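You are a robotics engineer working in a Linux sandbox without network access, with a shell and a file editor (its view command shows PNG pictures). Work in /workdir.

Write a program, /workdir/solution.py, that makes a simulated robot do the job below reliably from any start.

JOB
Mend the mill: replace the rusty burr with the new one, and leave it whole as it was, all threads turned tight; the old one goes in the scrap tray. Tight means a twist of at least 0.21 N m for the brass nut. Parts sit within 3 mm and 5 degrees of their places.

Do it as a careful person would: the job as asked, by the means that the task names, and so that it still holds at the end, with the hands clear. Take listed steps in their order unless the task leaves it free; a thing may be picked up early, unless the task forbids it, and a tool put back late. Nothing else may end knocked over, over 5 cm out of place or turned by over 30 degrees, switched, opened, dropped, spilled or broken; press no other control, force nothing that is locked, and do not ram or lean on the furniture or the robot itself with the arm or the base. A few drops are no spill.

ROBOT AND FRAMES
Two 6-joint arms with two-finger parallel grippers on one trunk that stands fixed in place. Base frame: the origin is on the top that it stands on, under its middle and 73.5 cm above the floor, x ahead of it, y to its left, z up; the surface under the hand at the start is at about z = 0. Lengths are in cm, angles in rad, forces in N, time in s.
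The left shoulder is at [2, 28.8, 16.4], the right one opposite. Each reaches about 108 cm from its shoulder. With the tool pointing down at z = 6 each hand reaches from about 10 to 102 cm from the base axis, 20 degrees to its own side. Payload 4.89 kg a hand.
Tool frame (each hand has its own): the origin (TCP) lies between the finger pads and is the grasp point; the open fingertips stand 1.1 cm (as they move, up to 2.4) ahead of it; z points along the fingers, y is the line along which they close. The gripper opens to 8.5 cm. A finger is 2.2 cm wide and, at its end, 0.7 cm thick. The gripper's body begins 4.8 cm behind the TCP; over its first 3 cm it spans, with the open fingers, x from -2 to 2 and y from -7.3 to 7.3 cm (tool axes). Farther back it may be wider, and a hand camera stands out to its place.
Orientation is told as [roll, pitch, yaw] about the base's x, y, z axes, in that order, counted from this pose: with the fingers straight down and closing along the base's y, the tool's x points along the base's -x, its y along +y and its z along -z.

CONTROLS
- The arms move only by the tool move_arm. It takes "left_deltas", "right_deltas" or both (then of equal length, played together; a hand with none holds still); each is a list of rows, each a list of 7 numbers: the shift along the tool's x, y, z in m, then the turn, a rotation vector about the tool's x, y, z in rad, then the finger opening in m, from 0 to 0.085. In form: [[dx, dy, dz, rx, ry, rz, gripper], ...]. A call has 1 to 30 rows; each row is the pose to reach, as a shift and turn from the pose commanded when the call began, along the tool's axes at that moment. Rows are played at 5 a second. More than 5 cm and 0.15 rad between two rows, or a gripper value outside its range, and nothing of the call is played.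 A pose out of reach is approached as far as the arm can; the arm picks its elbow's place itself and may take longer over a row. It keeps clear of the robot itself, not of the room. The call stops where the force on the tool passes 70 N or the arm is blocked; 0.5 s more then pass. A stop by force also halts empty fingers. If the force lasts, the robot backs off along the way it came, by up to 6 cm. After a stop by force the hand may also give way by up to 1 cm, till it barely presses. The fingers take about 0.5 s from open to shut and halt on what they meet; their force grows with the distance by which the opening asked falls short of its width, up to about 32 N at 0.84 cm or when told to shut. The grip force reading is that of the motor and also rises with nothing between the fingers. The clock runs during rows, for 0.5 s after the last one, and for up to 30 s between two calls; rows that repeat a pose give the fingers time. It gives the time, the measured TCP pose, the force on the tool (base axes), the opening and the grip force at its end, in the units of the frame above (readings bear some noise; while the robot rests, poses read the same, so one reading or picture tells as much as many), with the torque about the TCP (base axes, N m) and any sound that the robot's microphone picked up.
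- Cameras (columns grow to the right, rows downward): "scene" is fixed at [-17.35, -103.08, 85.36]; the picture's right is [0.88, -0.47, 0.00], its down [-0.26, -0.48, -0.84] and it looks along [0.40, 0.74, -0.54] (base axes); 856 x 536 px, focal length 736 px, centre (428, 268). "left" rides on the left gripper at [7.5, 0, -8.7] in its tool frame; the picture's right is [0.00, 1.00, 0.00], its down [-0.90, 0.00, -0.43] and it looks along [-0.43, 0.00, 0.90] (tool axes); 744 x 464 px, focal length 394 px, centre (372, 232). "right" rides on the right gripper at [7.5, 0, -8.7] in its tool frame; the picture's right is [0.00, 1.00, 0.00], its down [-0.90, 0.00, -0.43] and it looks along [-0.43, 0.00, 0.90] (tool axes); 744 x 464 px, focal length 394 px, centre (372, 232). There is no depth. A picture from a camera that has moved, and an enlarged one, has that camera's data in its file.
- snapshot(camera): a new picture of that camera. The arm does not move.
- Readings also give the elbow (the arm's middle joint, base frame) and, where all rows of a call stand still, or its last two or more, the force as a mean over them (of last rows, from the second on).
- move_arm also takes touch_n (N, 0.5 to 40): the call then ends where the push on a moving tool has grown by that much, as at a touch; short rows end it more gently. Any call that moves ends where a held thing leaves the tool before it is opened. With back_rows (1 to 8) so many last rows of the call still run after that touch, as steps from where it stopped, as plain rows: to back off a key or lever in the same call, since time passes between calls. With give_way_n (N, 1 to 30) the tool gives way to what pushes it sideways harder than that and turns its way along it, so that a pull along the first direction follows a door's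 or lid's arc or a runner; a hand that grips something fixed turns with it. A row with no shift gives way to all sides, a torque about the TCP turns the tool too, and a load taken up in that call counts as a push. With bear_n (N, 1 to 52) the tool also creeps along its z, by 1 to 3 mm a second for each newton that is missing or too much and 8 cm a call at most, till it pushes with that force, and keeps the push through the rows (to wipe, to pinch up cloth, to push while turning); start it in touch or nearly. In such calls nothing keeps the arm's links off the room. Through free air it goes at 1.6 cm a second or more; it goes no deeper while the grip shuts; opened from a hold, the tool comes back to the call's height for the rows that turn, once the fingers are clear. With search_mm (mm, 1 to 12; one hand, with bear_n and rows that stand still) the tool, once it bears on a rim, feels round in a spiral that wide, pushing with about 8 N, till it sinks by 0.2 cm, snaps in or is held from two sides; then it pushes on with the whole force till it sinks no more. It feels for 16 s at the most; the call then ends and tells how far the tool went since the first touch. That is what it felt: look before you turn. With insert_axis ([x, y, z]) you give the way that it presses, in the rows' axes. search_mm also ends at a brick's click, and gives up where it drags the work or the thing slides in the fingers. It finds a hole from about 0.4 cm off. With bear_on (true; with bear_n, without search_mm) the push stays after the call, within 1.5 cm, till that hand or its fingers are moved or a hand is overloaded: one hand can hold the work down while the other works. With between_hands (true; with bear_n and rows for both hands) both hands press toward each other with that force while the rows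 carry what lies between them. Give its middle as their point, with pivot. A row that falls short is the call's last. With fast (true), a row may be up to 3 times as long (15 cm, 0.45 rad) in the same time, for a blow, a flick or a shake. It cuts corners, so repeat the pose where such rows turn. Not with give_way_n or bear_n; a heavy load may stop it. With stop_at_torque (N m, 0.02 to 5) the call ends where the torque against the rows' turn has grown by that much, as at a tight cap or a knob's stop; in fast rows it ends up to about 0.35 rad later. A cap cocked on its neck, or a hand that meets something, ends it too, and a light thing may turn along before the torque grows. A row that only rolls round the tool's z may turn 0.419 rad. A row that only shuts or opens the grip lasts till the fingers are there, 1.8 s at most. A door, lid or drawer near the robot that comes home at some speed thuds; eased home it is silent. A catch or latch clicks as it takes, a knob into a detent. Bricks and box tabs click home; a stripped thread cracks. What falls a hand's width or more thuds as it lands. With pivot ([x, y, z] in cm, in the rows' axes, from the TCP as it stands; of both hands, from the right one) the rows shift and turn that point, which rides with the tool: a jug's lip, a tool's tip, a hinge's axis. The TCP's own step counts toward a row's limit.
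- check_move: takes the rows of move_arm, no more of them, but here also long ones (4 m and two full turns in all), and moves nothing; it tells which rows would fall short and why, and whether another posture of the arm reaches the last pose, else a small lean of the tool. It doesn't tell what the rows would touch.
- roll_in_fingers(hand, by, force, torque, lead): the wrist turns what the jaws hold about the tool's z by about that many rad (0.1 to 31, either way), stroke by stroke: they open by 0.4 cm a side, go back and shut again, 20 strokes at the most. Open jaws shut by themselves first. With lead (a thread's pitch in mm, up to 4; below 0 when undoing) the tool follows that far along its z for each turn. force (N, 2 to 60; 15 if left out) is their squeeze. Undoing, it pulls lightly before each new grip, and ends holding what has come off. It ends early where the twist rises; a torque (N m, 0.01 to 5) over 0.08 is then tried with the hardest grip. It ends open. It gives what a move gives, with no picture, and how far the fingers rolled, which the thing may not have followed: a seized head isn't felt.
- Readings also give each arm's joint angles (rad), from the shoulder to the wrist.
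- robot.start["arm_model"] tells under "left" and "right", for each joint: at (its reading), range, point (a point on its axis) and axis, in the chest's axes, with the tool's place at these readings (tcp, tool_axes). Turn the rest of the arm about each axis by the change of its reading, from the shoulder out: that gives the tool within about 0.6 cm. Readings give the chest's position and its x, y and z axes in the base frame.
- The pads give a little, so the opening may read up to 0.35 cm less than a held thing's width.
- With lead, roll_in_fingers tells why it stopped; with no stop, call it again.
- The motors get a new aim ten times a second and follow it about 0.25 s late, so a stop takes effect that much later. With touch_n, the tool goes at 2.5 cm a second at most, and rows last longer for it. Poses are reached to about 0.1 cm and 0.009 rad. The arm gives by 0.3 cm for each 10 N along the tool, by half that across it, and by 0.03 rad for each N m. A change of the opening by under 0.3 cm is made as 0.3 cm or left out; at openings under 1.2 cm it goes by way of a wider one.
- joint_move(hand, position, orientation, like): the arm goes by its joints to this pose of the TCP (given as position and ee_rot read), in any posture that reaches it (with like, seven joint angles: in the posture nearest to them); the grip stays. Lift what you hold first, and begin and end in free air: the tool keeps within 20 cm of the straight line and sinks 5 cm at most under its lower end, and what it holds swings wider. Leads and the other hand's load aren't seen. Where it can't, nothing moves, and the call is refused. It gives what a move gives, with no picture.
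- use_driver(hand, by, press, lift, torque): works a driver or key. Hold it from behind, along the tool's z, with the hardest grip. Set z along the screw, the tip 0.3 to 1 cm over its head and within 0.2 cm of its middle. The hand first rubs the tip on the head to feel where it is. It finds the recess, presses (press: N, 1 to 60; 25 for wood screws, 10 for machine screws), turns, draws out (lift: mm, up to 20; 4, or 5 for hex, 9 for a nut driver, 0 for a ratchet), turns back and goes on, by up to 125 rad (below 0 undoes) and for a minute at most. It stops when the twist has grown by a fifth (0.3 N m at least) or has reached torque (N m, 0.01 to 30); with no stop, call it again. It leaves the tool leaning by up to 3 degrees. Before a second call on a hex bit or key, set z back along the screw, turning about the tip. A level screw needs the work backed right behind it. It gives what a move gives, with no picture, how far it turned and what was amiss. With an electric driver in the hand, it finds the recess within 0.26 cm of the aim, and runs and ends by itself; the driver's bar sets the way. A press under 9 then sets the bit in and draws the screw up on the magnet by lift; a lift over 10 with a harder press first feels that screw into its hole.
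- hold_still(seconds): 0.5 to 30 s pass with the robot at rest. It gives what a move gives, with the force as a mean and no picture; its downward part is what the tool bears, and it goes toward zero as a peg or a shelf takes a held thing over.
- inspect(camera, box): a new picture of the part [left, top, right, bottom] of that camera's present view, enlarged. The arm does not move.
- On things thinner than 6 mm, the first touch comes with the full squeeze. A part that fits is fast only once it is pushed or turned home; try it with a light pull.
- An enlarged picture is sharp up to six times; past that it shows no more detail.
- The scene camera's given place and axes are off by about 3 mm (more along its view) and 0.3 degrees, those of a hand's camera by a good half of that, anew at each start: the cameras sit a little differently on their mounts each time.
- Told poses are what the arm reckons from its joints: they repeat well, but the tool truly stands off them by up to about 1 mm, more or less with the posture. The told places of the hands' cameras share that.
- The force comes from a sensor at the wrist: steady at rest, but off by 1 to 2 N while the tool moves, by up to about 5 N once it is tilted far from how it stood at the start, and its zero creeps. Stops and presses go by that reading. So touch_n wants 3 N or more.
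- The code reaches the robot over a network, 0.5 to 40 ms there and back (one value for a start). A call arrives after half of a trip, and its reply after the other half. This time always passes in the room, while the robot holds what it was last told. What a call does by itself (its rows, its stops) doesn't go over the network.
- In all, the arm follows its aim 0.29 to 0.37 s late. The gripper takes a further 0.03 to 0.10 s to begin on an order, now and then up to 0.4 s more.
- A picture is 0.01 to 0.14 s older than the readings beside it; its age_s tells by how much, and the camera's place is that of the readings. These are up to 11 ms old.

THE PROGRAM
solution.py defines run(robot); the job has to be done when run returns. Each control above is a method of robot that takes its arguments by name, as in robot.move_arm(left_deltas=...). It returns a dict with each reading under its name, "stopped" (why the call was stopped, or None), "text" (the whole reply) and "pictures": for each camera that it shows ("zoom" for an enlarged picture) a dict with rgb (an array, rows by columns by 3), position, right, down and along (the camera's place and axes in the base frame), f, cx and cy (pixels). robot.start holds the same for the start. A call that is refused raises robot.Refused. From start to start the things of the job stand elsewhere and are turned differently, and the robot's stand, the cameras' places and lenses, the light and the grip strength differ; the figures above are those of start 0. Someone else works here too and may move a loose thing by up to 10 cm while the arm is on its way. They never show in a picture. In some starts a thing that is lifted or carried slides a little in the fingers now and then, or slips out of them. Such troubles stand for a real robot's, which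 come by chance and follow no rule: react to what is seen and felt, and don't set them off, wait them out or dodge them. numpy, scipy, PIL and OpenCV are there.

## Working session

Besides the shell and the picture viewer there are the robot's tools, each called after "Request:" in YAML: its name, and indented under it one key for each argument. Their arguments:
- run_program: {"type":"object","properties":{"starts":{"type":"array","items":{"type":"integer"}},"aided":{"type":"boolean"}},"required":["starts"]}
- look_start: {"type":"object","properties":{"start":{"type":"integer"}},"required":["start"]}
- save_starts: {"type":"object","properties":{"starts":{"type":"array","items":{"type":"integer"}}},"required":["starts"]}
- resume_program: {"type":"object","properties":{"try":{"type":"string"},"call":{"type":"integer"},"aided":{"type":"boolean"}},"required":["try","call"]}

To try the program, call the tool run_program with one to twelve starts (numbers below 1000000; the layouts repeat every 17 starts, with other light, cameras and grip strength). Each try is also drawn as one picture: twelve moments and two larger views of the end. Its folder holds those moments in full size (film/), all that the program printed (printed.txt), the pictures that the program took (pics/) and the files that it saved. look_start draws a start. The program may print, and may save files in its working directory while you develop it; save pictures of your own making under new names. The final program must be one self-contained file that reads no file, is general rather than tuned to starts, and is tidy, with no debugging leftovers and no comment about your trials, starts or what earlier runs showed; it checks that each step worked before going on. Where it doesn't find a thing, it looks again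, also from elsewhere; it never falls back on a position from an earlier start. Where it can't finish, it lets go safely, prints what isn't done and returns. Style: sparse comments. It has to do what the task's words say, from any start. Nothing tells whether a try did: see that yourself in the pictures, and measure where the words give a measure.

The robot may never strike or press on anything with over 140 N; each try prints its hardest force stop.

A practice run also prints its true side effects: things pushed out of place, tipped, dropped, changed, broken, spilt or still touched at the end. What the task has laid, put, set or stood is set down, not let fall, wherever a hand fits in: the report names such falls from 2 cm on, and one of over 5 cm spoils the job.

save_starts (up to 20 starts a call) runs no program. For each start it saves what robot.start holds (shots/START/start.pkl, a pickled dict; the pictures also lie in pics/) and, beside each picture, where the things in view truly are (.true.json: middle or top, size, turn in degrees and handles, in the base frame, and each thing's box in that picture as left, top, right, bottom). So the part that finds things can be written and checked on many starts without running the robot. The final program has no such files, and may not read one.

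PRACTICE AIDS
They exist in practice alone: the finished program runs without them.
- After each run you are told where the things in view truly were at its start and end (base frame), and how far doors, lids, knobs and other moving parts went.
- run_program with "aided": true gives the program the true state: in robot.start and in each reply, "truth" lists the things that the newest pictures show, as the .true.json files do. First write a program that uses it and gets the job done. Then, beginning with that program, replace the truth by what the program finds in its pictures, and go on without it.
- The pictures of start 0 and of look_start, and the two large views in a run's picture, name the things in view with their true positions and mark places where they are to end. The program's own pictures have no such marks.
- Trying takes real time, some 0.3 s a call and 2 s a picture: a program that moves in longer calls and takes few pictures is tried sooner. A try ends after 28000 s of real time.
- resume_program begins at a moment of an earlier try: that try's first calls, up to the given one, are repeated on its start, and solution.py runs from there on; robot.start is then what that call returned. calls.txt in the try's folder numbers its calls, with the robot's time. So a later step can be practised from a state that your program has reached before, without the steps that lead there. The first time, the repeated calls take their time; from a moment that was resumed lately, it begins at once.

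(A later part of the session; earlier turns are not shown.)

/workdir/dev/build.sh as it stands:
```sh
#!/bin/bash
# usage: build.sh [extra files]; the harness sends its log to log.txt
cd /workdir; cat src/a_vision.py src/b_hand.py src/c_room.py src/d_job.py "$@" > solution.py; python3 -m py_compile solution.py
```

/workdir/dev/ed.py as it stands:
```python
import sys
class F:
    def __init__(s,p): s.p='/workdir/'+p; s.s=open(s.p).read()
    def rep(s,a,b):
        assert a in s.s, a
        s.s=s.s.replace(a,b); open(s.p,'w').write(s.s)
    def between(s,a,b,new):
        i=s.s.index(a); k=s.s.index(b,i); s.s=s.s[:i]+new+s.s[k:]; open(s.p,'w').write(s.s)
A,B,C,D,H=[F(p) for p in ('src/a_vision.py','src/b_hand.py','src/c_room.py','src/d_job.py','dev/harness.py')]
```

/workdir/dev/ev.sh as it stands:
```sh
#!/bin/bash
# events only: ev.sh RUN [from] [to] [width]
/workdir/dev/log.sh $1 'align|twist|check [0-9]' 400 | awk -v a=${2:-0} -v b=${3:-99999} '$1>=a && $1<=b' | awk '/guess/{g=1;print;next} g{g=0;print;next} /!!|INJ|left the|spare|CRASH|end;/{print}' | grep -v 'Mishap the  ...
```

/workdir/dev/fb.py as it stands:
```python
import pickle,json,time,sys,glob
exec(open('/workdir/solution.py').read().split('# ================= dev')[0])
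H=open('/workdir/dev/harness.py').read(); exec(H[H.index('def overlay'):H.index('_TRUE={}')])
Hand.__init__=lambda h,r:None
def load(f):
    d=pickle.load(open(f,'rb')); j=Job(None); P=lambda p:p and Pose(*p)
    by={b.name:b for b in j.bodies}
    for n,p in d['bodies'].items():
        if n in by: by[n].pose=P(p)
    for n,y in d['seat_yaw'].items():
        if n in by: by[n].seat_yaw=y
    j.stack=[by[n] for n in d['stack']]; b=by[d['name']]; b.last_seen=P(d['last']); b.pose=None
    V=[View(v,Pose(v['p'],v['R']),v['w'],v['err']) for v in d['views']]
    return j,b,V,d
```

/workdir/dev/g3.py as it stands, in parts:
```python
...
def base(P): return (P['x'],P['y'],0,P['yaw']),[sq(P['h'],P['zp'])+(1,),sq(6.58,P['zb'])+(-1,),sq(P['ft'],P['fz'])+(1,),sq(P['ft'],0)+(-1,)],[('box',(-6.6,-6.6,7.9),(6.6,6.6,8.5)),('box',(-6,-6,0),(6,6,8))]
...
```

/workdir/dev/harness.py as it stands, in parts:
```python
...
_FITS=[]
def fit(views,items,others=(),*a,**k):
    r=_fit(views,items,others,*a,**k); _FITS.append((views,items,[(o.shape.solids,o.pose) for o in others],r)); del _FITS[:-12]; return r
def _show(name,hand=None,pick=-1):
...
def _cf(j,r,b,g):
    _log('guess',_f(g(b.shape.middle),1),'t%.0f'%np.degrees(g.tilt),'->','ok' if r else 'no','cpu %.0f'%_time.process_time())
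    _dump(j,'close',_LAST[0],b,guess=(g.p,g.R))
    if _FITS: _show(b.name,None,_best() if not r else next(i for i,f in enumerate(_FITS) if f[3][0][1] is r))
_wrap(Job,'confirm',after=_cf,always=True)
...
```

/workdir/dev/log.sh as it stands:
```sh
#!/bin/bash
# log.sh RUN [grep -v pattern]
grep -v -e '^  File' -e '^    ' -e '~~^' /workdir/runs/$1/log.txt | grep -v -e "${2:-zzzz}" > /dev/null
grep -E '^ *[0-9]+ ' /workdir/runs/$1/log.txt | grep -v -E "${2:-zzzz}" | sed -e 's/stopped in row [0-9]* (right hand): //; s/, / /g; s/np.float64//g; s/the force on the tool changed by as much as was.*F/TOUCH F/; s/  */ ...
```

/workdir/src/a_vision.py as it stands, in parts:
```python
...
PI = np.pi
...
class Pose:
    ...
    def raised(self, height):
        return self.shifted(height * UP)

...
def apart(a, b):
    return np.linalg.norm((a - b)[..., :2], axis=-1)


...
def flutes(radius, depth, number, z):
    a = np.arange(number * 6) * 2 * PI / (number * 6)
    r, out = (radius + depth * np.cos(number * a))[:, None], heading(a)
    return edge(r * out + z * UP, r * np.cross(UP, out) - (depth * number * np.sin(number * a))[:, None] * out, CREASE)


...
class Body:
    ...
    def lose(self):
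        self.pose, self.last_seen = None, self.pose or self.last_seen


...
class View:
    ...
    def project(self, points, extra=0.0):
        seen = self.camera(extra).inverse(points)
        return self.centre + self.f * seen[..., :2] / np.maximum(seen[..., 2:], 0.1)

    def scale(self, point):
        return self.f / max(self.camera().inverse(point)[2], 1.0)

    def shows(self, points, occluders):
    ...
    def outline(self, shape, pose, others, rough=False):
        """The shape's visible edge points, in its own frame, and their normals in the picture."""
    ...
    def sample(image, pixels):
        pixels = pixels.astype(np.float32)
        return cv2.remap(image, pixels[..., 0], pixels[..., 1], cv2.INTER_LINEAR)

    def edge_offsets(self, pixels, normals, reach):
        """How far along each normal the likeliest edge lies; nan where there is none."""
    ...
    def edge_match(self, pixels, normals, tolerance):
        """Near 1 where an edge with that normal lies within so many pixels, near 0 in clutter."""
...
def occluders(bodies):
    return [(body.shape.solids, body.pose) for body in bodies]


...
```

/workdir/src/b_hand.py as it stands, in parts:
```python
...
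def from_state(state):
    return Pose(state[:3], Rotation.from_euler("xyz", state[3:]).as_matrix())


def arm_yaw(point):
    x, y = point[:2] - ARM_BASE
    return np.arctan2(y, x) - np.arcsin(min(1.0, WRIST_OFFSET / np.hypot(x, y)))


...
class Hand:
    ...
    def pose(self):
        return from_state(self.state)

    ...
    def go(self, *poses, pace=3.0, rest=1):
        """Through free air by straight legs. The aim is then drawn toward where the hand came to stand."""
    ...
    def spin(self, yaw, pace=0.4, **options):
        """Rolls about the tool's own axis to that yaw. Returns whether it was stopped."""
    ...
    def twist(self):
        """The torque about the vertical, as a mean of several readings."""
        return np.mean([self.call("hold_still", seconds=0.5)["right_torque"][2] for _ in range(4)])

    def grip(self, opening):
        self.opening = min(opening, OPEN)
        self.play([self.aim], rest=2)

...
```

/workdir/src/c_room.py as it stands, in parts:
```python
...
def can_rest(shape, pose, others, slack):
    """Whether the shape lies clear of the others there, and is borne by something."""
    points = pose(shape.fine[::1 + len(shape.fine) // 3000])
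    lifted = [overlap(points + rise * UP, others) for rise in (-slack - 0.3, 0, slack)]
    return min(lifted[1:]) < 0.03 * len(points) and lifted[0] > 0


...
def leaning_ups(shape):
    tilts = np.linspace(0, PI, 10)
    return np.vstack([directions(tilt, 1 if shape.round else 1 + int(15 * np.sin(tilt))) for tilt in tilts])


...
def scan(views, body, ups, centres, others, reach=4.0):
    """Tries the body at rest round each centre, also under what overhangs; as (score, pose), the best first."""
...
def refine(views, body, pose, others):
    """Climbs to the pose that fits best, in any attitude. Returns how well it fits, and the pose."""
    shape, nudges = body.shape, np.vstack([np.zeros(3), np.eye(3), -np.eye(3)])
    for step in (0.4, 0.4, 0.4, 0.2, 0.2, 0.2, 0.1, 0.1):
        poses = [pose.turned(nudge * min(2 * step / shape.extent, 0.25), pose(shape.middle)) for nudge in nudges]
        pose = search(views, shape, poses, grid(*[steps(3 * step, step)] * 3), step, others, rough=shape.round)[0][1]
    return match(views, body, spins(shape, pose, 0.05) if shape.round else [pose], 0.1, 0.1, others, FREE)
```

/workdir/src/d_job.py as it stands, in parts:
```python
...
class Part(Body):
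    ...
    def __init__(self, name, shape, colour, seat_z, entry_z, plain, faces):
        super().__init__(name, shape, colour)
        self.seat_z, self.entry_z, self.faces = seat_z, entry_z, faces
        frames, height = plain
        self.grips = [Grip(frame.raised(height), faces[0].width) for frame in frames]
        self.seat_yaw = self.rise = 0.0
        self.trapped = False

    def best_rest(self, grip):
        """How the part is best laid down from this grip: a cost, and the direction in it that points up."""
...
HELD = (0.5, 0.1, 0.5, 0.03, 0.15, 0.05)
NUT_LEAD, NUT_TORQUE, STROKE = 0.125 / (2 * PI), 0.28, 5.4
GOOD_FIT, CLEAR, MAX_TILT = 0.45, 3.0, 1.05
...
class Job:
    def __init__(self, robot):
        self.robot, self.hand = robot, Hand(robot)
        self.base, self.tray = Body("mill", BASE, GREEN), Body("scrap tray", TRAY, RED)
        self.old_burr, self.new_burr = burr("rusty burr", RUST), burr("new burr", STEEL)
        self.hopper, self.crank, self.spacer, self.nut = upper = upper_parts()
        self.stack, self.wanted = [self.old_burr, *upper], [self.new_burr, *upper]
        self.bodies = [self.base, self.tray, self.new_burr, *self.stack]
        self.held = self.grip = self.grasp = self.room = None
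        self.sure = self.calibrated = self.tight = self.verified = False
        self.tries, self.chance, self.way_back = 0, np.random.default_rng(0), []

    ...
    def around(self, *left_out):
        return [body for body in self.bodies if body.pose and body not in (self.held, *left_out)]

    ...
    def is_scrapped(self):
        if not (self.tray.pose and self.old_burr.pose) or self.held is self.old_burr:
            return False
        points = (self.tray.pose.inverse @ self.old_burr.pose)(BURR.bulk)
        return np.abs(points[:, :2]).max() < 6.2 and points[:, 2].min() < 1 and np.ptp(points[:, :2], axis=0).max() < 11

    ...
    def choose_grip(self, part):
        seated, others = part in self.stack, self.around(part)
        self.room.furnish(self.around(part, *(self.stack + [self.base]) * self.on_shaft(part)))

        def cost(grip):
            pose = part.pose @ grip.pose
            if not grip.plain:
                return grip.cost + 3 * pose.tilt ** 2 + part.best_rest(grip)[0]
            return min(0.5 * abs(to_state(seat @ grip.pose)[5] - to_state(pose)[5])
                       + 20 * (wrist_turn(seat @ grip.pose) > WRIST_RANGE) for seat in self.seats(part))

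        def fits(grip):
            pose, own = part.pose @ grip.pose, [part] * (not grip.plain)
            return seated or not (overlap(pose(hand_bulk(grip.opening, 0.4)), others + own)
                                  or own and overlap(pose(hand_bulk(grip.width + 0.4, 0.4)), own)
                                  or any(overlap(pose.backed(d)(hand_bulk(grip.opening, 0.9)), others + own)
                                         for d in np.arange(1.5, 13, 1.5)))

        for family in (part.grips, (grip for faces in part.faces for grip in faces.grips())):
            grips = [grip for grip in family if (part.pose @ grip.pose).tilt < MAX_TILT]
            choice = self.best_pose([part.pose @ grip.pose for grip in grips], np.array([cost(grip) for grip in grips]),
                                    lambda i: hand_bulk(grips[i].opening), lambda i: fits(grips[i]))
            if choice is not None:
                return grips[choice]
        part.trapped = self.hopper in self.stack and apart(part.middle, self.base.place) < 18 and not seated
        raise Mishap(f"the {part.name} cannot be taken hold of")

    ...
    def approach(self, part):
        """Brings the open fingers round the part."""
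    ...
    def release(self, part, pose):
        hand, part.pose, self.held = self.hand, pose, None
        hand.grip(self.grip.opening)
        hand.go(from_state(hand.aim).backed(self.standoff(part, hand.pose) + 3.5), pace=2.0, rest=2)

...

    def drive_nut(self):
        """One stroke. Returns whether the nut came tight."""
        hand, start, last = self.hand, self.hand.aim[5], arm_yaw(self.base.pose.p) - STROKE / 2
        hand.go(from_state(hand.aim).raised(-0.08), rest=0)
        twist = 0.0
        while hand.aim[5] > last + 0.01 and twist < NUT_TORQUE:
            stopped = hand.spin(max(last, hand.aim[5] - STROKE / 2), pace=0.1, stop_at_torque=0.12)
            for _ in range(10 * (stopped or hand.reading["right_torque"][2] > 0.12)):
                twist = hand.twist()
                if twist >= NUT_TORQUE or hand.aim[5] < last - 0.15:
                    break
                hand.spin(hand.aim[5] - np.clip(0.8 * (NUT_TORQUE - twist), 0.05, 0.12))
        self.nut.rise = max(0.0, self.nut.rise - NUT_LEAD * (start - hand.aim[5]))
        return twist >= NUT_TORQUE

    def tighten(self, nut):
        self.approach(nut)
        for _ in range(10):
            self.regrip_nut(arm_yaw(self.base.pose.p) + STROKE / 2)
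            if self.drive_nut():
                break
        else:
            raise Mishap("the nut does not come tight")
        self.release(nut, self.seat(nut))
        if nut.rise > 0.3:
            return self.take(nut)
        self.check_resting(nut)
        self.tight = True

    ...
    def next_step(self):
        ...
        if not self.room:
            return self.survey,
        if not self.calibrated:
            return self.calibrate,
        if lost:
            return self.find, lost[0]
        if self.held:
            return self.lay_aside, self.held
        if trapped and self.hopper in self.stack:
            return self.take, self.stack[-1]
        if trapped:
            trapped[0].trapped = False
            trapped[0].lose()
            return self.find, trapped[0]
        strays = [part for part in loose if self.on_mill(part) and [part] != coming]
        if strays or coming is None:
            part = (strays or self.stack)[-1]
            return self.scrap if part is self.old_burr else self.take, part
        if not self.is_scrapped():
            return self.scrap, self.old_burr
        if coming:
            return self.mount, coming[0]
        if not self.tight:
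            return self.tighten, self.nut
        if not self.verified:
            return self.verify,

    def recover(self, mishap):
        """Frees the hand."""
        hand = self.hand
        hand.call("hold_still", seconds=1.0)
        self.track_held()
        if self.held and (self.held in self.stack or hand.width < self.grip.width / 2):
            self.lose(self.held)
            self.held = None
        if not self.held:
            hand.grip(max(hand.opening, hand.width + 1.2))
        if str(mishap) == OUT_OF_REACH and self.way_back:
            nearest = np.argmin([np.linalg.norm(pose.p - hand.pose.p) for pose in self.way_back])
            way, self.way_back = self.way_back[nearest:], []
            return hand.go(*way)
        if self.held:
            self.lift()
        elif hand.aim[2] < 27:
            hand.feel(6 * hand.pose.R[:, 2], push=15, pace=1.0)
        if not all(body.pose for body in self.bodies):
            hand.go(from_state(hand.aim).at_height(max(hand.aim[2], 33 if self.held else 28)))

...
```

```bash
cd /workdir; cp -r src src_v025; python3 - <<'E'
exec(open('dev/ed.py').read())
D.rep('NUT_LEAD, NUT_TORQUE, STROKE = 0.125 / (2 * PI), 0.28, 5.4','NUT_LEAD, STROKE = 0.125 / (2 * PI), 5.4\nLEAST_TWIST, BEST_TWIST = 0.26, 0.35')
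D.between('    def drive_nut(self):','    def tighten(self, nut):','''    def drive_nut(self):
        """One stroke. Returns whether the nut came tight. Less will do while the pads keep riding over its flutes."""
        hand, start, last = self.hand, self.hand.aim[5], arm_yaw(self.base.pose.p) - STROKE / 2
        hand.go(from_state(hand.aim).raised(-0.08), rest=0)
        missing = BEST_TWIST
        while hand.aim[5] > last + 0.01 and missing > 0:
            stopped = hand.spin(max(last, hand.aim[5] - STROKE / 2), pace=0.1, stop_at_torque=0.12)
            for _ in range(10 * (stopped or hand.reading["right_torque"][2] > 0.12)):
                missing = max(BEST_TWIST - 0.01 * max(self.nudges - 7, 0), LEAST_TWIST) - hand.twist()
                if missing <= 0 or hand.aim[5] < last - 0.15:
                    break
                hand.spin(hand.aim[5] - np.clip(0.8 * missing, 0.05, 0.12))
                self.nudges += 1
        self.nut.rise = max(0.0, self.nut.rise - NUT_LEAD * (start - hand.aim[5]))
        return missing <= 0

''')
D.rep('self.tries, self.chance, self.way_back = 0, np.random.default_rng(0), []','self.tries, self.nudges, self.chance, self.way_back = 0, 0, np.random.default_rng(0), []')
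D.rep('''        self.approach(nut)
        for _ in range(10):''','''        self.approach(nut)
        self.nudges = 0
        for _ in range(10):''')
D.rep('''        self.trapped = False

    def best_rest''','''        self.trapped = self.fallen = False

    def best_rest''')
D.rep('''        hand, part.pose, self.held = self.hand, pose, None
''','''        hand, part.pose, part.fallen, self.held = self.hand, pose, False, None
''')
D.rep('''        if self.held and (self.held in self.stack or hand.width < self.grip.width / 2):
            self.lose(self.held)
''','''        if self.held and (self.held in self.stack or hand.width < self.grip.width / 2):
            self.held.fallen = self.held not in self.stack
            self.lose(self.held)
''')
D.rep('''        if trapped and self.hopper in self.stack:
            return self.take, self.stack[-1]''','''        if trapped and self.hopper in self.stack:
            return self.take, self.stack[-1]''')
D.rep('''        if strays or coming is None:''','''        if strays or coming is None or any(part.fallen for part in self.stack):''')
D.rep('''        if not self.is_scrapped():
            return self.scrap''','''        if not self.is_scrapped() or self.old_burr.fallen:
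            return self.scrap''')
D.rep('''        part.trapped = self.hopper in self.stack and apart(part.middle, self.base.place) < 18 and not seated
''','''        if part is self.old_burr and self.is_scrapped():
            part.fallen = False
        else:
            part.trapped = self.hopper in self.stack and apart(part.middle, self.base.place) < 18 and not seated
''')
H.rep("next(i for i,f in enumerate(_FITS) if f[3][0][1] is r)","next((i for i,f in enumerate(_FITS) if f[3][0][1] is r),-1)")
H.rep("del _FITS[:-12]","del _FITS[:-40]")
E
dev/build.sh dev/harness.py; ls runs/02[345]_*/close_*.pkl | wc -l;  ls runs/02[345]_*/wide_*.pkl | wc -l; for r in 25 26 27 28 29 30 31 32; do echo == $r; dev/ev.sh 025_start$r 0 9999 150; done | head -220
```

```text
98
59
== 25
 102 INJECTED drop of spacer at [27.1 7.7 26.5]
 125 guess [32.0 3.2 2.8] t90 -> ok cpu 26
 125 spacer q0.61 [30.14 3.35 2.77] y91.2 t110.2 TRUE [30.4 11.0] y-66.0 t90 z11.2 #8
 172 INJECTED drop of rusty burr at [32.5 9.7 32.1]
 201 !! travel the arm was blocked (arm near the robot's body) measured one
 232 !! find a pose is out of reach
 235 !! recover the arm was blocked measured one
      6  266 !! find a pose is out of reach
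 424 !! work Unfinished a pose is out of reach
 426 end; tight False t=401 real 678 s cpu 57 s
== 26
 87 INJECTED drop of brass nut at [34.1 14.2 11.2]
 110 guess [33.6 13.2 0.8] t0 -> ok cpu 20
 110 brass nut q0.64 [33.76 13.26 -0.01] y-12.2 t0.0 TRUE [33.8 13.3] y-136.0 t0 z0.0 #3
 153 SLIP [21.86 0.65 25.25] F [0.1 0.6 -0.6] w 0.0
 175 guess [26.8 0.4 13.1] t0 -> ok cpu 36
 175 hopper q0.90 [26.89 0.35 9.80] y166.0 t6.0 TRUE [26.5 0.5] y-93.0 t6 z9.3 #16
 204 INJECTED drop of rusty burr at [38.6 -0.7 20.7]
 227 guess [46.8 -8.8 4.6] t100 -> ok cpu 75
 227 !! find StopIteration 
 229 CRASH t): / File "solution.py" line 1758 in run / try: _run(_Robot(robot)) / ~~~~^^^^^^^^^^^^^^^ / File "solution.py" line 1587 in run / job.work
 229 end; tight False t=436 real 727 s cpu 76 s
== 27
 80 INJECTED drop of brass nut at [33.4 18.5 9.7]
 103 guess [34.4 18.8 0.8] t0 -> ok cpu 22
 103 brass nut q0.75 [34.25 18.83 -0.01] y1.3 t0.0 TRUE [34.4 18.9] y170.0 t0 z0.0 #3
 114 INJECTED drop of spacer at [21.4 1.2 19.5]
 137 guess [22.8 -1.6 0.5] t0 -> ok cpu 26
 137 spacer q0.86 [22.82 -1.70 -0.00] y-56.1 t0.0 TRUE [23.0 -1.7] y-104.0 t180 z0.0 #7
 166 INJECTED drop of hopper at [22.9 3.3 32.3]
 188 guess [31.6 -7.6 5.4] t0 -> no cpu 57
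 188 hopper q0.92 [32.64 -7.43 0.46] y9.9 t5.0 TRUE [32.5 -7.6] y10.0 t5 z-0.2 #16
 211 guess [20.8 -52.0 6.6] t73 -> no cpu 92
 211 hopper q0.42 [19.15 -51.34 8.19] y-41.7 t112.8 TRUE [32.5 -7.6] y10.0 t5 z-0.2 #17
 237 guess [8.4 -35.2 6.6] t73 -> no cpu 92
 253 guess [32.0 -8.0 5.4] t0 -> no cpu 115
 253 hopper q0.92 [32.63 -7.44 0.46] y-170.3 t5.0 TRUE [32.5 -7.6] y10.0 t5 z-0.2 #18
 262 guess [53.6 4.0 6.6] t73 -> no cpu 156
 262 hopper q0.41 [54.55 5.65 7.51] y17.8 t101.0 TRUE [32.5 -7.6] y10.0 t5 z-0.2 #19
 271 guess [56.0 2.8 6.6] t73 -> no cpu 170
 271 hopper q0.39 [57.18 6.11 5.87] y-179.1 t78.7 TRUE [32.5 -7.6] y10.0 t5 z-0.2 #20
 286 guess [32.0 -8.0 5.4] t0 -> no cpu 190
 286 hopper q0.92 [32.65 -7.44 0.46] y10.0 t5.1 TRUE [32.5 -7.6] y10.0 t5 z-0.2 #21
 302 guess [16.4 -34.0 6.6] t73 -> no cpu 226
 302 hopper q0.28 [17.78 -34.11 4.41] y-107.9 t86.3 TRUE [32.5 -7.6] y10.0 t5 z-0.2 #22
 329 guess [27.6 0.4 6.6] t73 -> no cpu 226
 329 !! find Unfinished the hopper cannot be found
 331 end; tight False t=551 real 881 s cpu 226 s
== 28
 81 INJECTED drop of brass nut at [26.0 6.0 7.6]
 104 guess [26.0 6.0 0.8] t0 -> ok cpu 21
 104 brass nut q0.77 [26.03 6.04 -0.00] y-29.1 t0.0 TRUE [26.0 6.1] y50.0 t0 z0.0 #3
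 115 INJECTED drop of spacer at [34.8 4.9 26.5]
 138 guess [37.2 7.2 18.2] t0 -> no cpu 28
 138 spacer q0.95 [37.39 7.28 17.35] y-65.2 t4.6 TRUE [37.3 7.3] y-130.0 t5 z17.2 #7
 147 guess [37.6 -10.4 4.2] t90 -> ok cpu 31
 147 spacer q0.65 [37.93 -10.85 3.10] y-150.5 t101.6 TRUE [37.3 7.3] y-130.0 t5 z17.2 #8
 158 INJECTED drop of crank at [28.5 -3.2 8.0]
 167 !! set_down the crank is not where it was
 189 guess [28.0 -1.6 2.0] t0 -> ok cpu 99
 189 crank q0.81 [31.03 1.83 -0.00] y-132.0 t0.0 TRUE [27.8 -1.6] y-132.0 t0 z0.0 #13
 201 INJECTED drop of hopper at [29.5 12.5 21.5]
 224 guess [28.0 8.0 5.4] t0 -> ok cpu 111
 224 hopper q0.91 [27.76 7.57 4.53] y158.4 t14.7 TRUE [27.7 7.6] y157.0 t15 z-1.0 #17
 359 spare grip [0.78 0.00 2.52] w 2.85 tilt in part 45 world 34 rest 1.82
 361 !! check_resting the spacer is not where it was
 383 guess [47.6 5.2 4.3] t90 -> no cpu 122
 383 spacer q0.65 [45.76 5.24 -1.59] y-55.5 t72.6 TRUE [36.7 6.9] y-129.0 t6 z17.1 #47
 392 guess [45.2 2.4 1.4] t90 -> no cpu 125
 392 spacer q0.60 [43.11 1.92 0.73] y146.8 t87.5 TRUE [36.7 6.9] y-129.0 t6 z17.1 #48
 420 guess [22.4 37.2 1.4] t90 -> no cpu 128
 442 guess [18.0 -45.2 1.4] t90 -> no cpu 130
 442 spacer q0.48 [11.71 -47.86 0.20] y-45.3 t62.7 TRUE [36.7 6.9] y-129.0 t6 z17.1 #49
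 458 guess [49.6 -13.6 4.2] t90 -> no cpu 135
 458 spacer q0.49 [48.04 -13.25 2.82] y-79.6 t103.2 TRUE [36.7 6.9] y-129.0 t6 z17.1 #50
 467 guess [49.2 7.2 4.3] t90 -> no cpu 140
 467 spacer q0.58 [48.39 7.43 -0.25] y136.4 t106.5 TRUE [36.7 6.9] y-129.0 t6 z17.1 #51
 476 guess [46.0 4.0 3.7] t90 -> ok cpu 143
 476 spacer q0.47 [43.90 1.61 3.23] y135.5 t93.6 TRUE [36.7 6.9] y-129.0 t6 z17.1 #52
 477 spare grip [1.85 -0.00 -0.49] w 2.85 tilt in part 104 world 18 rest 10.1
 479 !! check_resting the spacer is not where it was
 501 guess [49.2 -4.0 1.4] t90 -> no cpu 151
 501 spacer q0.50 [48.74 -3.92 3.21] y28.5 t80.8 TRUE [36.7 6.9] y-129.0 t6 z17.1 #54
 510 guess [58.4 11.6 1.4] t90 -> no cpu 157
 510 spacer q0.53 [58.10 12.70 2.26] y-179.5 t105.5 TRUE [36.7 6.9] y-129.0 t6 z17.1 #55
 519 guess [43.6 -2.4 4.2] t90 -> no cpu 160
 519 spacer q0.50 [42.33 -4.03 -0.06] y-49.0 t89.0 TRUE [36.7 6.9] y-129.0 t6 z17.1 #56
 528 guess [25.6 -44.0 1.4] t90 -> no cpu 166
 528 spacer q0.07 [23.01 -41.21 0.47] y-116.4 t160.5 TRUE [36.7 6.9] y-129.0 t6 z17.1 #57
 537 guess [40.0 -4.8 4.2] t90 -> no cpu 169
 537 spacer q0.49 [43.44 -3.47 1.51] y-69.2 t87.9 TRUE [36.7 6.9] y-129.0 t6 z17.1 #58
 553 guess [49.6 7.6 4.3] t90 -> no cpu 174
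 553 spacer q0.46 [48.63 8.38 0.49] y136.4 t113.9 TRUE [36.7 6.9] y-129.0 t6 z17.1 #59
 562 guess [48.4 -14.4 4.2] t90 -> no cpu 179
 562 spacer q0.49 [47.29 -13.93 1.88] y98.6 t78.8 TRUE [36.7 6.9] y-129.0 t6 z17.1 #60
 571 guess [40.4 17.6 9.9] t90 -> no cpu 182
 571 spacer q0.61 [37.95 17.30 5.89] y-21.1 t110.4 TRUE [36.7 6.9] y-129.0 t6 z17.1 #61
 600 guess [13.6 -44.8 1.4] t90 -> no cpu 185
 628 guess [60.8 32.8 1.4] t90 -> no cpu 185
 629 stop: ['right hand out of reach approached as far as the arm can: row 1 (row 1: joint 3 at its end (1 is at the shoulder); short by 3.1 cm and 0.
 629 !! find a pose is out of reach
 650 guess [49.2 -4.0 1.4] t90 -> no cpu 190
 650 spacer q0.51 [49.60 -5.45 3.20] y28.7 t81.0 TRUE [36.7 6.9] y-129.0 t6 z17.1 #62
 659 guess [58.4 11.6 1.4] t90 -> ok cpu 195
 659 spacer q0.54 [57.97 12.37 1.83] y170.5 t105.8 TRUE [36.7 6.9] y-129.0 t6 z17.1 #63
 661 spare grip [1.66 -0.00 0.91] w 2.85 tilt in part 74 world 8 rest 10.2
 664 !! check_resting the spacer is not where it was
 686 guess [58.8 2.8 1.4] t90 -> ok cpu 203
 686 spacer q0.50 [58.76 2.72 1.63] y-161.6 t100.1 TRUE [36.7 6.9] y-129.0 t6 z17.1 #65
 687 spare grip [1.33 -0.36 0.83] w 2.85 tilt in part 74 world 15 rest 10.2
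 690 !! check_resting the spacer is not where it was
 712 guess [58.4 5.6 1.4] t90 -> ok cpu 210
 712 spacer q0.47 [58.88 7.22 1.78] y149.9 t84.1 TRUE [36.7 6.9] y-129.0 t6 z17.1 #67
 713 spare grip [1.23 0.71 0.92] w 2.85 tilt in part 89 world 9 rest 10.0
 715 !! check_resting the spacer is not where it was
 737 guess [32.0 16.4 1.4] t90 -> no cpu 218
 737 spacer q0.57 [31.81 12.44 1.23] y-43.6 t90.8 TRUE [36.7 6.9] y-129.0 t6 z17.1 #69
 746 guess [59.2 -6.4 1.4] t90 -> no cpu 222
 746 spacer q0.54 [59.19 -3.57 0.76] y5.1 t88.1 TRUE [36.7 6.9] y-129.0 t6 z17.1 #70
 759 guess [8.0 6.4 1.4] t90 -> no cpu 228
 759 spacer q0.29 [6.55 6.65 2.69] y-106.4 t59.9 TRUE [36.7 6.9] y-129.0 t6 z17.1 #71
 768 guess [16.0 5.6 1.4] t90 -> no cpu 231
 768 spacer q0.16 [20.40 5.45 4.25] y62.4 t113.5 TRUE [36.7 6.9] y-129.0 t6 z17.1 #72
 784 guess [48.8 7.2 4.3] t90 -> no cpu 236
 784 spacer q0.53 [49.17 8.11 0.05] y143.1 t107.4 TRUE [36.7 6.9] y-129.0 t6 z17.1 #73
 793 guess [49.6 -13.6 4.2] t90 -> no cpu 241
 793 spacer q0.76 [50.19 -12.10 -1.10] y134.0 t107.8 TRUE [36.7 6.9] y-129.0 t6 z17.1 #74
 802 guess [40.4 17.6 9.9] t90 -> no cpu 244
 802 spacer q0.59 [37.79 17.14 5.74] y-21.0 t110.6 TRUE [36.7 6.9] y-129.0 t6 z17.1 #75
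 831 guess [13.6 -44.8 1.4] t90 -> no cpu 247
 857 guess [13.6 -41.6 1.4] t90 -> no cpu 247
 873 guess [44.4 -2.0 4.2] t90 -> no cpu 252
 873 spacer q0.48 [42.99 -3.71 1.45] y-69.2 t88.9 TRUE [36.7 6.9] y-129.0 t6 z17.1 #76
 882 guess [45.2 7.6 17.3] t90 -> no cpu 256
 882 spacer q0.39 [42.47 10.01 9.76] y86.9 t106.1 TRUE [36.7 6.9] y-129.0 t6 z17.1 #77
 891 guess [46.4 4.0 3.7] t90 -> no cpu 261
 891 spacer q0.72 [45.04 4.47 -1.33] y146.1 t107.7 TRUE [36.7 6.9] y-129.0 t6 z17.1 #78
 900 guess [40.0 -4.0 1.4] t90 -> no cpu 264
 900 spacer q0.87 [40.50 -5.64 -0.99] y-66.2 t110.4 TRUE [36.7 6.9] y-129.0 t6 z17.1 #79
 909 guess [38.0 -11.2 4.2] t90 -> ok cpu 270
 909 spacer q0.57 [38.76 -12.43 2.95] y-144.9 t101.8 TRUE [36.7 6.9] y-129.0 t6 z17.1 #80
 910 spare grip [0.68 0.39 2.52] w 2.85 tilt in part 45 world 39 rest 1.82
 912 !! check_resting the spacer is not where it was
 934 guess [36.8 4.0 22.4] t90 -> no cpu 278
 934 spacer q0.42 [38.11 6.42 20.76] y149.3 t63.6 TRUE [36.7 6.9] y-129.0 t6 z17.1 #82
 943 guess [44.0 1.6 2.8] t90 -> no cpu 281
 943 spacer q0.60 [43.15 2.10 0.19] y139.4 t91.4 TRUE [36.7 6.9] y-129.0 t6 z17.1 #83
 952 guess [38.8 -12.0 4.2] t90 -> no cpu 287
 952 spacer q0.41 [39.02 -11.21 1.55] y25.2 t81.2 TRUE [36.7 6.9] y-129.0 t6 z17.1 #84
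 961 guess [36.4 11.6 17.3] t90 -> no cpu 290
 961 spacer q0.52 [37.18 12.99 13.47] y152.6 t73.8 TRUE [36.7 6.9] y-129.0 t6 z17.1 #85
 989 guess [23.6 34.4 1.4] t90 -> no cpu 294
 998 guess [47.2 26.8 1.4] t90 -> no cpu 297
 998 spacer q0.61 [42.84 21.21 0.35] y-114.2 t111.1 TRUE [36.7 6.9] y-129.0 t6 z17.1 #86
 999 !! find a pose is out of reach
1002 !! work Unfinished a pose is out of reach
1004 end; tight False t=1505 real 1857 s cpu 297 s
== 29
 83 SLIP [38.36 -1.66 25.7] F [-0.4 0.0 -0.4] w 0.0
 105 guess [38.3 -1.7 20.8] t0 -> ok cpu 25
 105 brass nut q0.52 [38.26 -1.74 20.81] y43.3 t178.1 TRUE [38.4 -1.7] y-134.0 t0 z20.0 #2
 139 INJECTED drop of spacer at [34.1 -1.8 26.5]
 162 guess [41.2 -10.4 1.7] t90 -> ok cpu 34
 162 spacer q0.54 [38.21 -10.69 2.97] y-74.0 t77.0 TRUE [35.6 -2.4] y-40.0 t44 z11.4 #11
 173 INJECTED drop of crank at [20.0 -3.2 4.7]
 196 guess [18.4 -3.2 2.0] t0 -> ok cpu 69
 196 crank q0.93 [19.75 1.29 -0.00] y-106.9 t0.0 TRUE [18.5 -3.2] y-107.0 t0 z0.0 #15
 208 INJECTED drop of hopper at [33.1 -6.4 32.3]
 247 guess [11.2 -37.6 6.6] t73 -> no cpu 112
 256 guess [26.4 -38.4 6.6] t73 -> ok cpu 115
 256 hopper q0.78 [25.91 -39.84 4.78] y158.9 t72.6 TRUE [26.0 -39.8] y167.0 t73 z-2.7 #19
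 268 INJECTED drop of rusty burr at [40.9 -6.8 33.5]
 291 guess [56.0 0.8 2.0] t100 -> ok cpu 142
 291 rusty burr q0.75 [56.02 1.08 2.04] y99.8 t99.8 TRUE [56.1 1.1] y-10.0 t100 z-2.4 #23
 292 spare grip [0.65 -0.17 4.97] w 2.98 tilt in part 60 world 40 rest 3.24
 319 !! check_resting the scrap tray is not where it was
 340 guess [50.6 -25.4 1.4] t0 -> ok cpu 150
 340 scrap tray q0.80 [50.62 -25.47 -0.00] y53.9 t0.0 TRUE [50.7 -25.4] y-36.0 t0 z0.0 #31
 396 spare grip [-5.33 -0.93 8.23] w 0.57 tilt in part 45 world 30 rest 1.82
 407 SLIP ['heard: thud'] [31.03 -45.14 24.67] F [-0.1 0.9 -0.5] w 0.0
 429 guess [34.0 -46.0 3.7] t0 -> ok cpu 167
 429 hopper q0.92 [34.04 -45.81 -0.00] y168.9 t0.0 TRUE [34.1 -45.8] y169.0 t0 z0.0 #47
      6  505 !! mount the hopper does not go home
 943 !! set_down the hopper is not where it was
 965 guess [30.0 -22.0 3.7] t0 -> ok cpu 187
 965 hopper q0.92 [30.11 -21.99 0.00] y100.1 t0.0 TRUE [30.2 -21.9] y100.0 t0 z0.0 #83
 973 !! pinch the hopper is not where it was
 995 guess [22.4 -16.4 3.7] t0 -> ok cpu 199
 995 hopper q0.93 [22.41 -16.29 -0.00] y108.8 t0.0 TRUE [22.5 -16.2] y109.0 t0 z0.0 #85
 995 !! work Unfinished a step does not take
 997 end; tight False t=1554 real 2019 s cpu 199 s
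== 30
 79 INJECTED drop of brass nut at [18.0 8.0 6.9]
 102 guess [19.6 8.4 0.8] t0 -> ok cpu 21
 102 brass nut q0.78 [19.53 8.40 0.00] y16.3 t0.0 TRUE [19.5 8.4] y-62.0 t0 z0.0 #3
 131 INJECTED drop of crank at [41.3 -20.8 4.9]
 154 guess [42.4 -21.6 2.0] t0 -> ok cpu 51
 154 crank q0.92 [37.73 -22.25 -0.00] y5.6 t0.0 TRUE [42.4 -21.8] y6.0 t0 z0.0 #12
 166 INJECTED drop of hopper at [35.3 3.9 32.2]
 189 guess [60.0 -10.4 6.6] t73 -> no cpu 106
 189 hopper q0.37 [62.24 -8.95 6.43] y25.9 t83.3 TRUE [36.7 12.9] y-27.0 t42 z9.7 #16
 216 guess [11.2 34.8 6.6] t73 -> no cpu 106
 231 guess [37.2 11.2 21.0] t180 -> ok cpu 141
 231 !! find StopIteration 
 233 CRASH t): / File "solution.py" line 1758 in run / try: _run(_Robot(robot)) / ~~~~^^^^^^^^^^^^^^^ / File "solution.py" line 1587 in run / job.work
 233 end; tight False t=442 real 743 s cpu 141 s
== 31
 140 INJECTED drop of hopper at [34.8 3.1 18.4]
 163 guess [30.8 7.2 4.0] t0 -> ok cpu 32
 163 hopper q0.93 [30.81 6.76 0.43] y12.7 t7.5 TRUE [30.6 7.3] y-167.0 t8 z-0.3 #18
 259 INJECTED drop of spacer at [35.2 11.3 26.5]
 282 guess [34.8 10.4 0.5] t0 -> ok cpu 40
 282 spacer q0.83 [34.86 10.60 -0.01] y18.8 t0.0 TRUE [34.8 10.7] y-134.0 t0 z0.0 #45
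 292 INJECTED drop of spacer at [34.8 10.6 23.5]
 315 guess [34.8 10.4 0.5] t0 -> ok cpu 43
 315 spacer q0.83 [34.73 10.49 -0.00] y50.7 t0.0 TRUE [34.7 10.5] y-135.0 t0 z0.0 #48
 325 INJECTED drop of spacer at [37.9 16.0 26.5]
 348 guess [50.0 16.0 1.4] t90 -> no cpu 49
 348 spacer q0.75 [49.05 17.32 -0.31] y112.6 t102.6 TRUE [31.6 11.8] y4.0 t180 z0.0 #51
```

```bash
cd /workdir; cat > dev/t8.py <<'E'
exec(open('dev/fb.py').read())
import os
from multiprocessing import Pool
def one(f):
    j,b,V,d=load(f)
    if len(V)<2 or not isinstance(b,Part): return None
    guess=Pose(*d['guess']); shape=b.shape; others=j.around(b); middle=guess(shape.middle); t=time.process_time()
    opts=[refine(V,b,guess,others)]
    if opts[0][0]<0.65:
        for _,pose in scan(V,b,leaning_ups(shape),[middle],others,reach=2.8)[:4]: opts.append(refine(V,b,pose,others))
    return f,[(s,p.p,p.R) for s,p in opts],time.process_time()-t
cv2.setNumThreads(1)
R=[r for r in Pool(2).map(one,sorted(glob.glob('runs/02[345]_*/close_*.pkl')),1) if r]
pickle.dump(R,open('dev/opts.pkl','wb')); print(len(R),sum(r[2] for r in R))
E
time python3 dev/t8.py
```

```text
87 290.29188642200006
real	2m28.512s
user	4m52.342s
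sys	0m0.568s
```

```bash
cd /workdir; cat > dev/t9.py <<'E'
exec(open('dev/fb.py').read())
R=pickle.load(open('dev/opts.pkl','rb'))
def metrics(V,b,pose,others):
    o=occluders(others); out=[]
    for v in V:
        pts,n=v.outline(b.shape,pose,o)
        if len(pts)<8: out.append((0,0,0,len(pts),0)); continue
        px=v.project(pose(pts)); sc=v.scale(pose(b.shape.middle))
        off=v.edge_offsets(px,n,max(2.5,.04*sc)); good=np.abs(np.nan_to_num(off,nan=99))<2*np.hypot(.6,.015*sc)
        em=v.edge_match(px[None],n,0.05*sc) if False else None
        g=np.dstack([v.sample(v.slopes[a],(px+n*np.nan_to_num(off)[:,None])[None])[0] for a in (0,1)])  # N,3,2
        al=np.linalg.norm((g*n[:,None]).sum(2),axis=1); ac=np.linalg.norm((g*(n[:,::-1]*(-1,1))[:,None]).sum(2),axis=1)
        true=good&(al>2.5*ac)
        M=lambda k:np.linalg.eigvalsh(n[k].T@n[k])[0]
        pp=pose(b.shape.patch); sh=v.shows(pp,[(b.shape.solids,pose)]+o)
        out.append((good.sum(),true.sum(),M(true),len(pts),M(np.ones(len(n),bool))))
    a=np.array(out,float); s=a.sum(0)
    per=np.sort(a[:,1]/(a[:,3]+10)); perb=np.sort(a[:,2]/(a[:,4]+5))
    return s[0]/(s[3]+10),s[1]/(s[3]+10),s[2]/(s[4]+5),per[-2],perb[-2],s[3]
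rows=[]
for f,opts,t in R:
    j,b,V,d=load(f); others=j.around(b)
    for s,p,Rm in opts:
        pose=Pose(p,Rm); c=pose(b.shape.bulk); c=(c.min(0)+c.max(0))/2
        err=np.linalg.norm(c-np.array(d['truth']['centre'])) if d['truth'] else -1
        err2=np.linalg.norm(pose(b.shape.middle)-np.array(d['truth']['centre'])) if d['truth'] else -1
        rows.append((b.name,min(err,err2),s,*metrics(V,b,pose,others),can_rest(b.shape,pose,others,.25),can_rest(b.shape,pose,others,.8),np.degrees(pose.tilt),f[5:-4]))
pickle.dump(rows,open('dev/rows.pkl','wb'))
for name in ('spacer','brass nut','crank','hopper','rusty burr','new burr'):
    print(name)
    r=[x for x in rows if x[0]==name]
    tr=sorted([x for x in r if x[1]<0.8],key=lambda x:x[5])[:9]; fa=sorted([x for x in r if x[1]>=0.8],key=lambda x:-x[5])[:7]
    for k,l in (('T',tr),('F',fa)):
        for x in l: print(' ',k,'e%.1f q%.2f | %.2f dir %.2f bal %.2f 2nd %.2f %.2f n%d rest %d %d t%.0f %s'%x[1:])
E
python3 dev/t9.py
```

```text
spacer
  T e0.2 q0.79 | 0.80 dir 0.75 bal 0.70 2nd 0.80 0.77 n332 rest 1 1 t1 025_start31/close_366
  T e0.1 q0.86 | 0.86 dir 0.80 bal 0.77 2nd 0.77 0.73 n222 rest 1 1 t0 025_start31/close_315
  T e0.2 q0.89 | 0.87 dir 0.83 bal 0.80 2nd 0.79 0.75 n333 rest 1 1 t1 025_start27/close_137
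  T e0.2 q0.88 | 0.88 dir 0.84 bal 0.82 2nd 0.79 0.77 n222 rest 1 1 t0 025_start31/close_282
  T e0.1 q0.93 | 0.90 dir 0.86 bal 0.85 2nd 0.82 0.82 n334 rest 1 1 t0 025_start31/close_424
  T e0.0 q0.95 | 0.95 dir 0.91 bal 0.91 2nd 0.85 0.87 n297 rest 1 1 t5 024_start7/close_218
  T e0.1 q0.94 | 0.96 dir 0.95 bal 0.95 2nd 0.90 0.89 n259 rest 0 1 t5 025_start28/close_138
  F e17.7 q0.00 | 0.46 dir 0.40 bal 0.23 2nd 0.22 0.21 n200 rest 0 1 t86 025_start28/close_943
  F e18.0 q0.00 | 0.54 dir 0.47 bal 0.22 2nd 0.24 0.00 n196 rest 0 0 t91 025_start28/close_737
  F e19.3 q0.60 | 0.58 dir 0.48 bal 0.21 2nd 0.39 0.01 n76 rest 0 0 t91 025_start28/close_943
  F e20.9 q0.72 | 0.71 dir 0.69 bal 0.19 2nd 0.43 0.03 n93 rest 0 0 t108 025_start28/close_891
  F e13.6 q0.00 | 0.27 dir 0.23 bal 0.19 2nd 0.00 0.00 n90 rest 0 0 t55 025_start28/close_737
  F e17.9 q0.47 | 0.50 dir 0.40 bal 0.18 2nd 0.30 0.04 n177 rest 0 1 t88 025_start28/close_943
  F e13.5 q0.56 | 0.56 dir 0.51 bal 0.17 2nd 0.26 0.00 n134 rest 0 1 t116 025_start28/close_802
brass nut
  T e0.1 q0.71 | 0.70 dir 0.65 bal 0.61 2nd 0.69 0.68 n491 rest 1 1 t1 025_start26/close_110
  T e0.2 q0.76 | 0.76 dir 0.72 bal 0.69 2nd 0.70 0.68 n494 rest 1 1 t0 025_start27/close_103
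  T e0.1 q0.73 | 0.73 dir 0.69 bal 0.69 2nd 0.67 0.65 n333 rest 1 1 t0 025_start28/close_104
  T e0.0 q0.74 | 0.75 dir 0.72 bal 0.70 2nd 0.72 0.71 n487 rest 1 1 t0 025_start30/close_102
  T e0.2 q0.77 | 0.77 dir 0.71 bal 0.71 2nd 0.67 0.68 n483 rest 0 1 t0 025_start29/close_105
  T e0.1 q0.76 | 0.76 dir 0.74 bal 0.73 2nd 0.73 0.71 n497 rest 1 1 t0 025_start32/close_108
  F e13.0 q0.80 | 0.80 dir 0.72 bal 0.27 2nd 0.65 0.16 n291 rest 0 1 t99 024_start7/close_483
  F e15.9 q0.63 | 0.64 dir 0.49 bal 0.18 2nd 0.40 0.14 n248 rest 0 0 t67 024_start7/close_427
  F e15.8 q0.54 | 0.55 dir 0.45 bal 0.13 2nd 0.43 0.09 n244 rest 0 0 t69 024_start7/close_427
  F e16.2 q0.58 | 0.59 dir 0.48 bal 0.11 2nd 0.40 0.10 n285 rest 0 0 t67 024_start7/close_427
  F e13.0 q0.40 | 0.41 dir 0.34 bal 0.09 2nd 0.45 0.08 n261 rest 0 1 t100 024_start7/close_427
  F e16.2 q0.63 | 0.65 dir 0.61 bal 0.05 2nd 0.22 0.03 n292 rest 0 0 t114 024_start7/close_427
crank
  T e0.2 q0.85 | 0.85 dir 0.81 bal 0.83 2nd 0.77 0.81 n362 rest 1 1 t0 025_start28/close_189
  T e0.2 q0.93 | 0.93 dir 0.91 bal 0.87 2nd 0.86 0.82 n343 rest 1 1 t0 025_start29/close_196
  T e0.1 q0.93 | 0.93 dir 0.90 bal 0.88 2nd 0.88 0.80 n347 rest 1 1 t0 025_start30/close_154
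  T e0.2 q0.90 | 0.90 dir 0.86 bal 0.88 2nd 0.82 0.83 n357 rest 1 1 t0 025_start32/close_159
  T e0.3 q0.88 | 0.89 dir 0.86 bal 0.89 2nd 0.88 0.82 n343 rest 1 1 t1 023_start0/close_331
hopper
  T e0.1 q0.78 | 0.78 dir 0.71 bal 0.71 2nd 0.62 0.50 n689 rest 1 1 t73 025_start29/close_256
  T e0.2 q0.91 | 0.91 dir 0.88 bal 0.83 2nd 0.87 0.83 n587 rest 1 1 t0 023_start0/close_229
  T e0.1 q0.90 | 0.90 dir 0.87 bal 0.86 2nd 0.88 0.89 n603 rest 1 1 t6 025_start26/close_175
  T e0.1 q0.89 | 0.89 dir 0.88 bal 0.86 2nd 0.88 0.89 n644 rest 1 1 t0 025_start32/close_193
  T e0.1 q0.91 | 0.91 dir 0.87 bal 0.87 2nd 0.85 0.85 n694 rest 1 1 t41 025_start30/close_231
  T e0.1 q0.91 | 0.91 dir 0.87 bal 0.87 2nd 0.85 0.85 n694 rest 1 1 t41 025_start30/close_231
  T e0.1 q0.91 | 0.91 dir 0.87 bal 0.87 2nd 0.85 0.85 n694 rest 1 1 t41 025_start30/close_231
  T e0.1 q0.91 | 0.91 dir 0.87 bal 0.87 2nd 0.85 0.85 n694 rest 1 1 t41 025_start30/close_231
  T e0.1 q0.90 | 0.90 dir 0.88 bal 0.89 2nd 0.86 0.85 n624 rest 0 0 t5 025_start27/close_188
  F e2.5 q0.23 | 0.23 dir 0.18 bal 0.18 2nd 0.20 0.20 n537 rest 1 1 t171 025_start30/close_231
  F e28.1 q0.00 | 0.32 dir 0.19 bal 0.13 2nd 0.19 0.10 n692 rest 0 0 t68 025_start27/close_271
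  F e25.9 q0.00 | 0.41 dir 0.32 bal 0.12 2nd 0.21 0.11 n560 rest 0 0 t101 025_start27/close_262
  F e28.5 q0.00 | 0.29 dir 0.18 bal 0.11 2nd 0.15 0.08 n703 rest 0 0 t61 025_start27/close_271
  F e34.0 q0.00 | 0.14 dir 0.11 bal 0.11 2nd 0.08 0.10 n457 rest 0 0 t70 025_start27/close_302
  F e28.5 q0.00 | 0.29 dir 0.18 bal 0.11 2nd 0.16 0.08 n708 rest 0 0 t61 025_start27/close_271
  F e28.7 q0.00 | 0.35 dir 0.28 bal 0.10 2nd 0.18 0.07 n571 rest 0 0 t87 025_start27/close_262
rusty burr
  T e0.2 q0.84 | 0.84 dir 0.77 bal 0.71 2nd 0.72 0.67 n464 rest 1 1 t74 025_start26/close_227
  T e0.2 q0.84 | 0.84 dir 0.77 bal 0.71 2nd 0.73 0.67 n464 rest 1 1 t74 025_start26/close_227
  T e0.2 q0.84 | 0.84 dir 0.78 bal 0.72 2nd 0.73 0.67 n464 rest 1 1 t74 025_start26/close_227
  T e0.1 q0.75 | 0.75 dir 0.67 bal 0.73 2nd 0.61 0.66 n393 rest 1 1 t100 025_start29/close_291
  T e0.2 q0.86 | 0.86 dir 0.79 bal 0.76 2nd 0.73 0.72 n464 rest 1 1 t74 025_start26/close_227
  F e1.3 q0.33 | 0.35 dir 0.26 bal 0.22 2nd 0.26 0.13 n416 rest 1 1 t113 025_start26/close_227
new burr
  T e0.1 q0.83 | 0.84 dir 0.73 bal 0.75 2nd 0.70 0.72 n448 rest 0 0 t0 023_start3/close_208
  T e0.1 q0.87 | 0.88 dir 0.76 bal 0.80 2nd 0.71 0.75 n478 rest 1 1 t0 025_start32/close_246
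```

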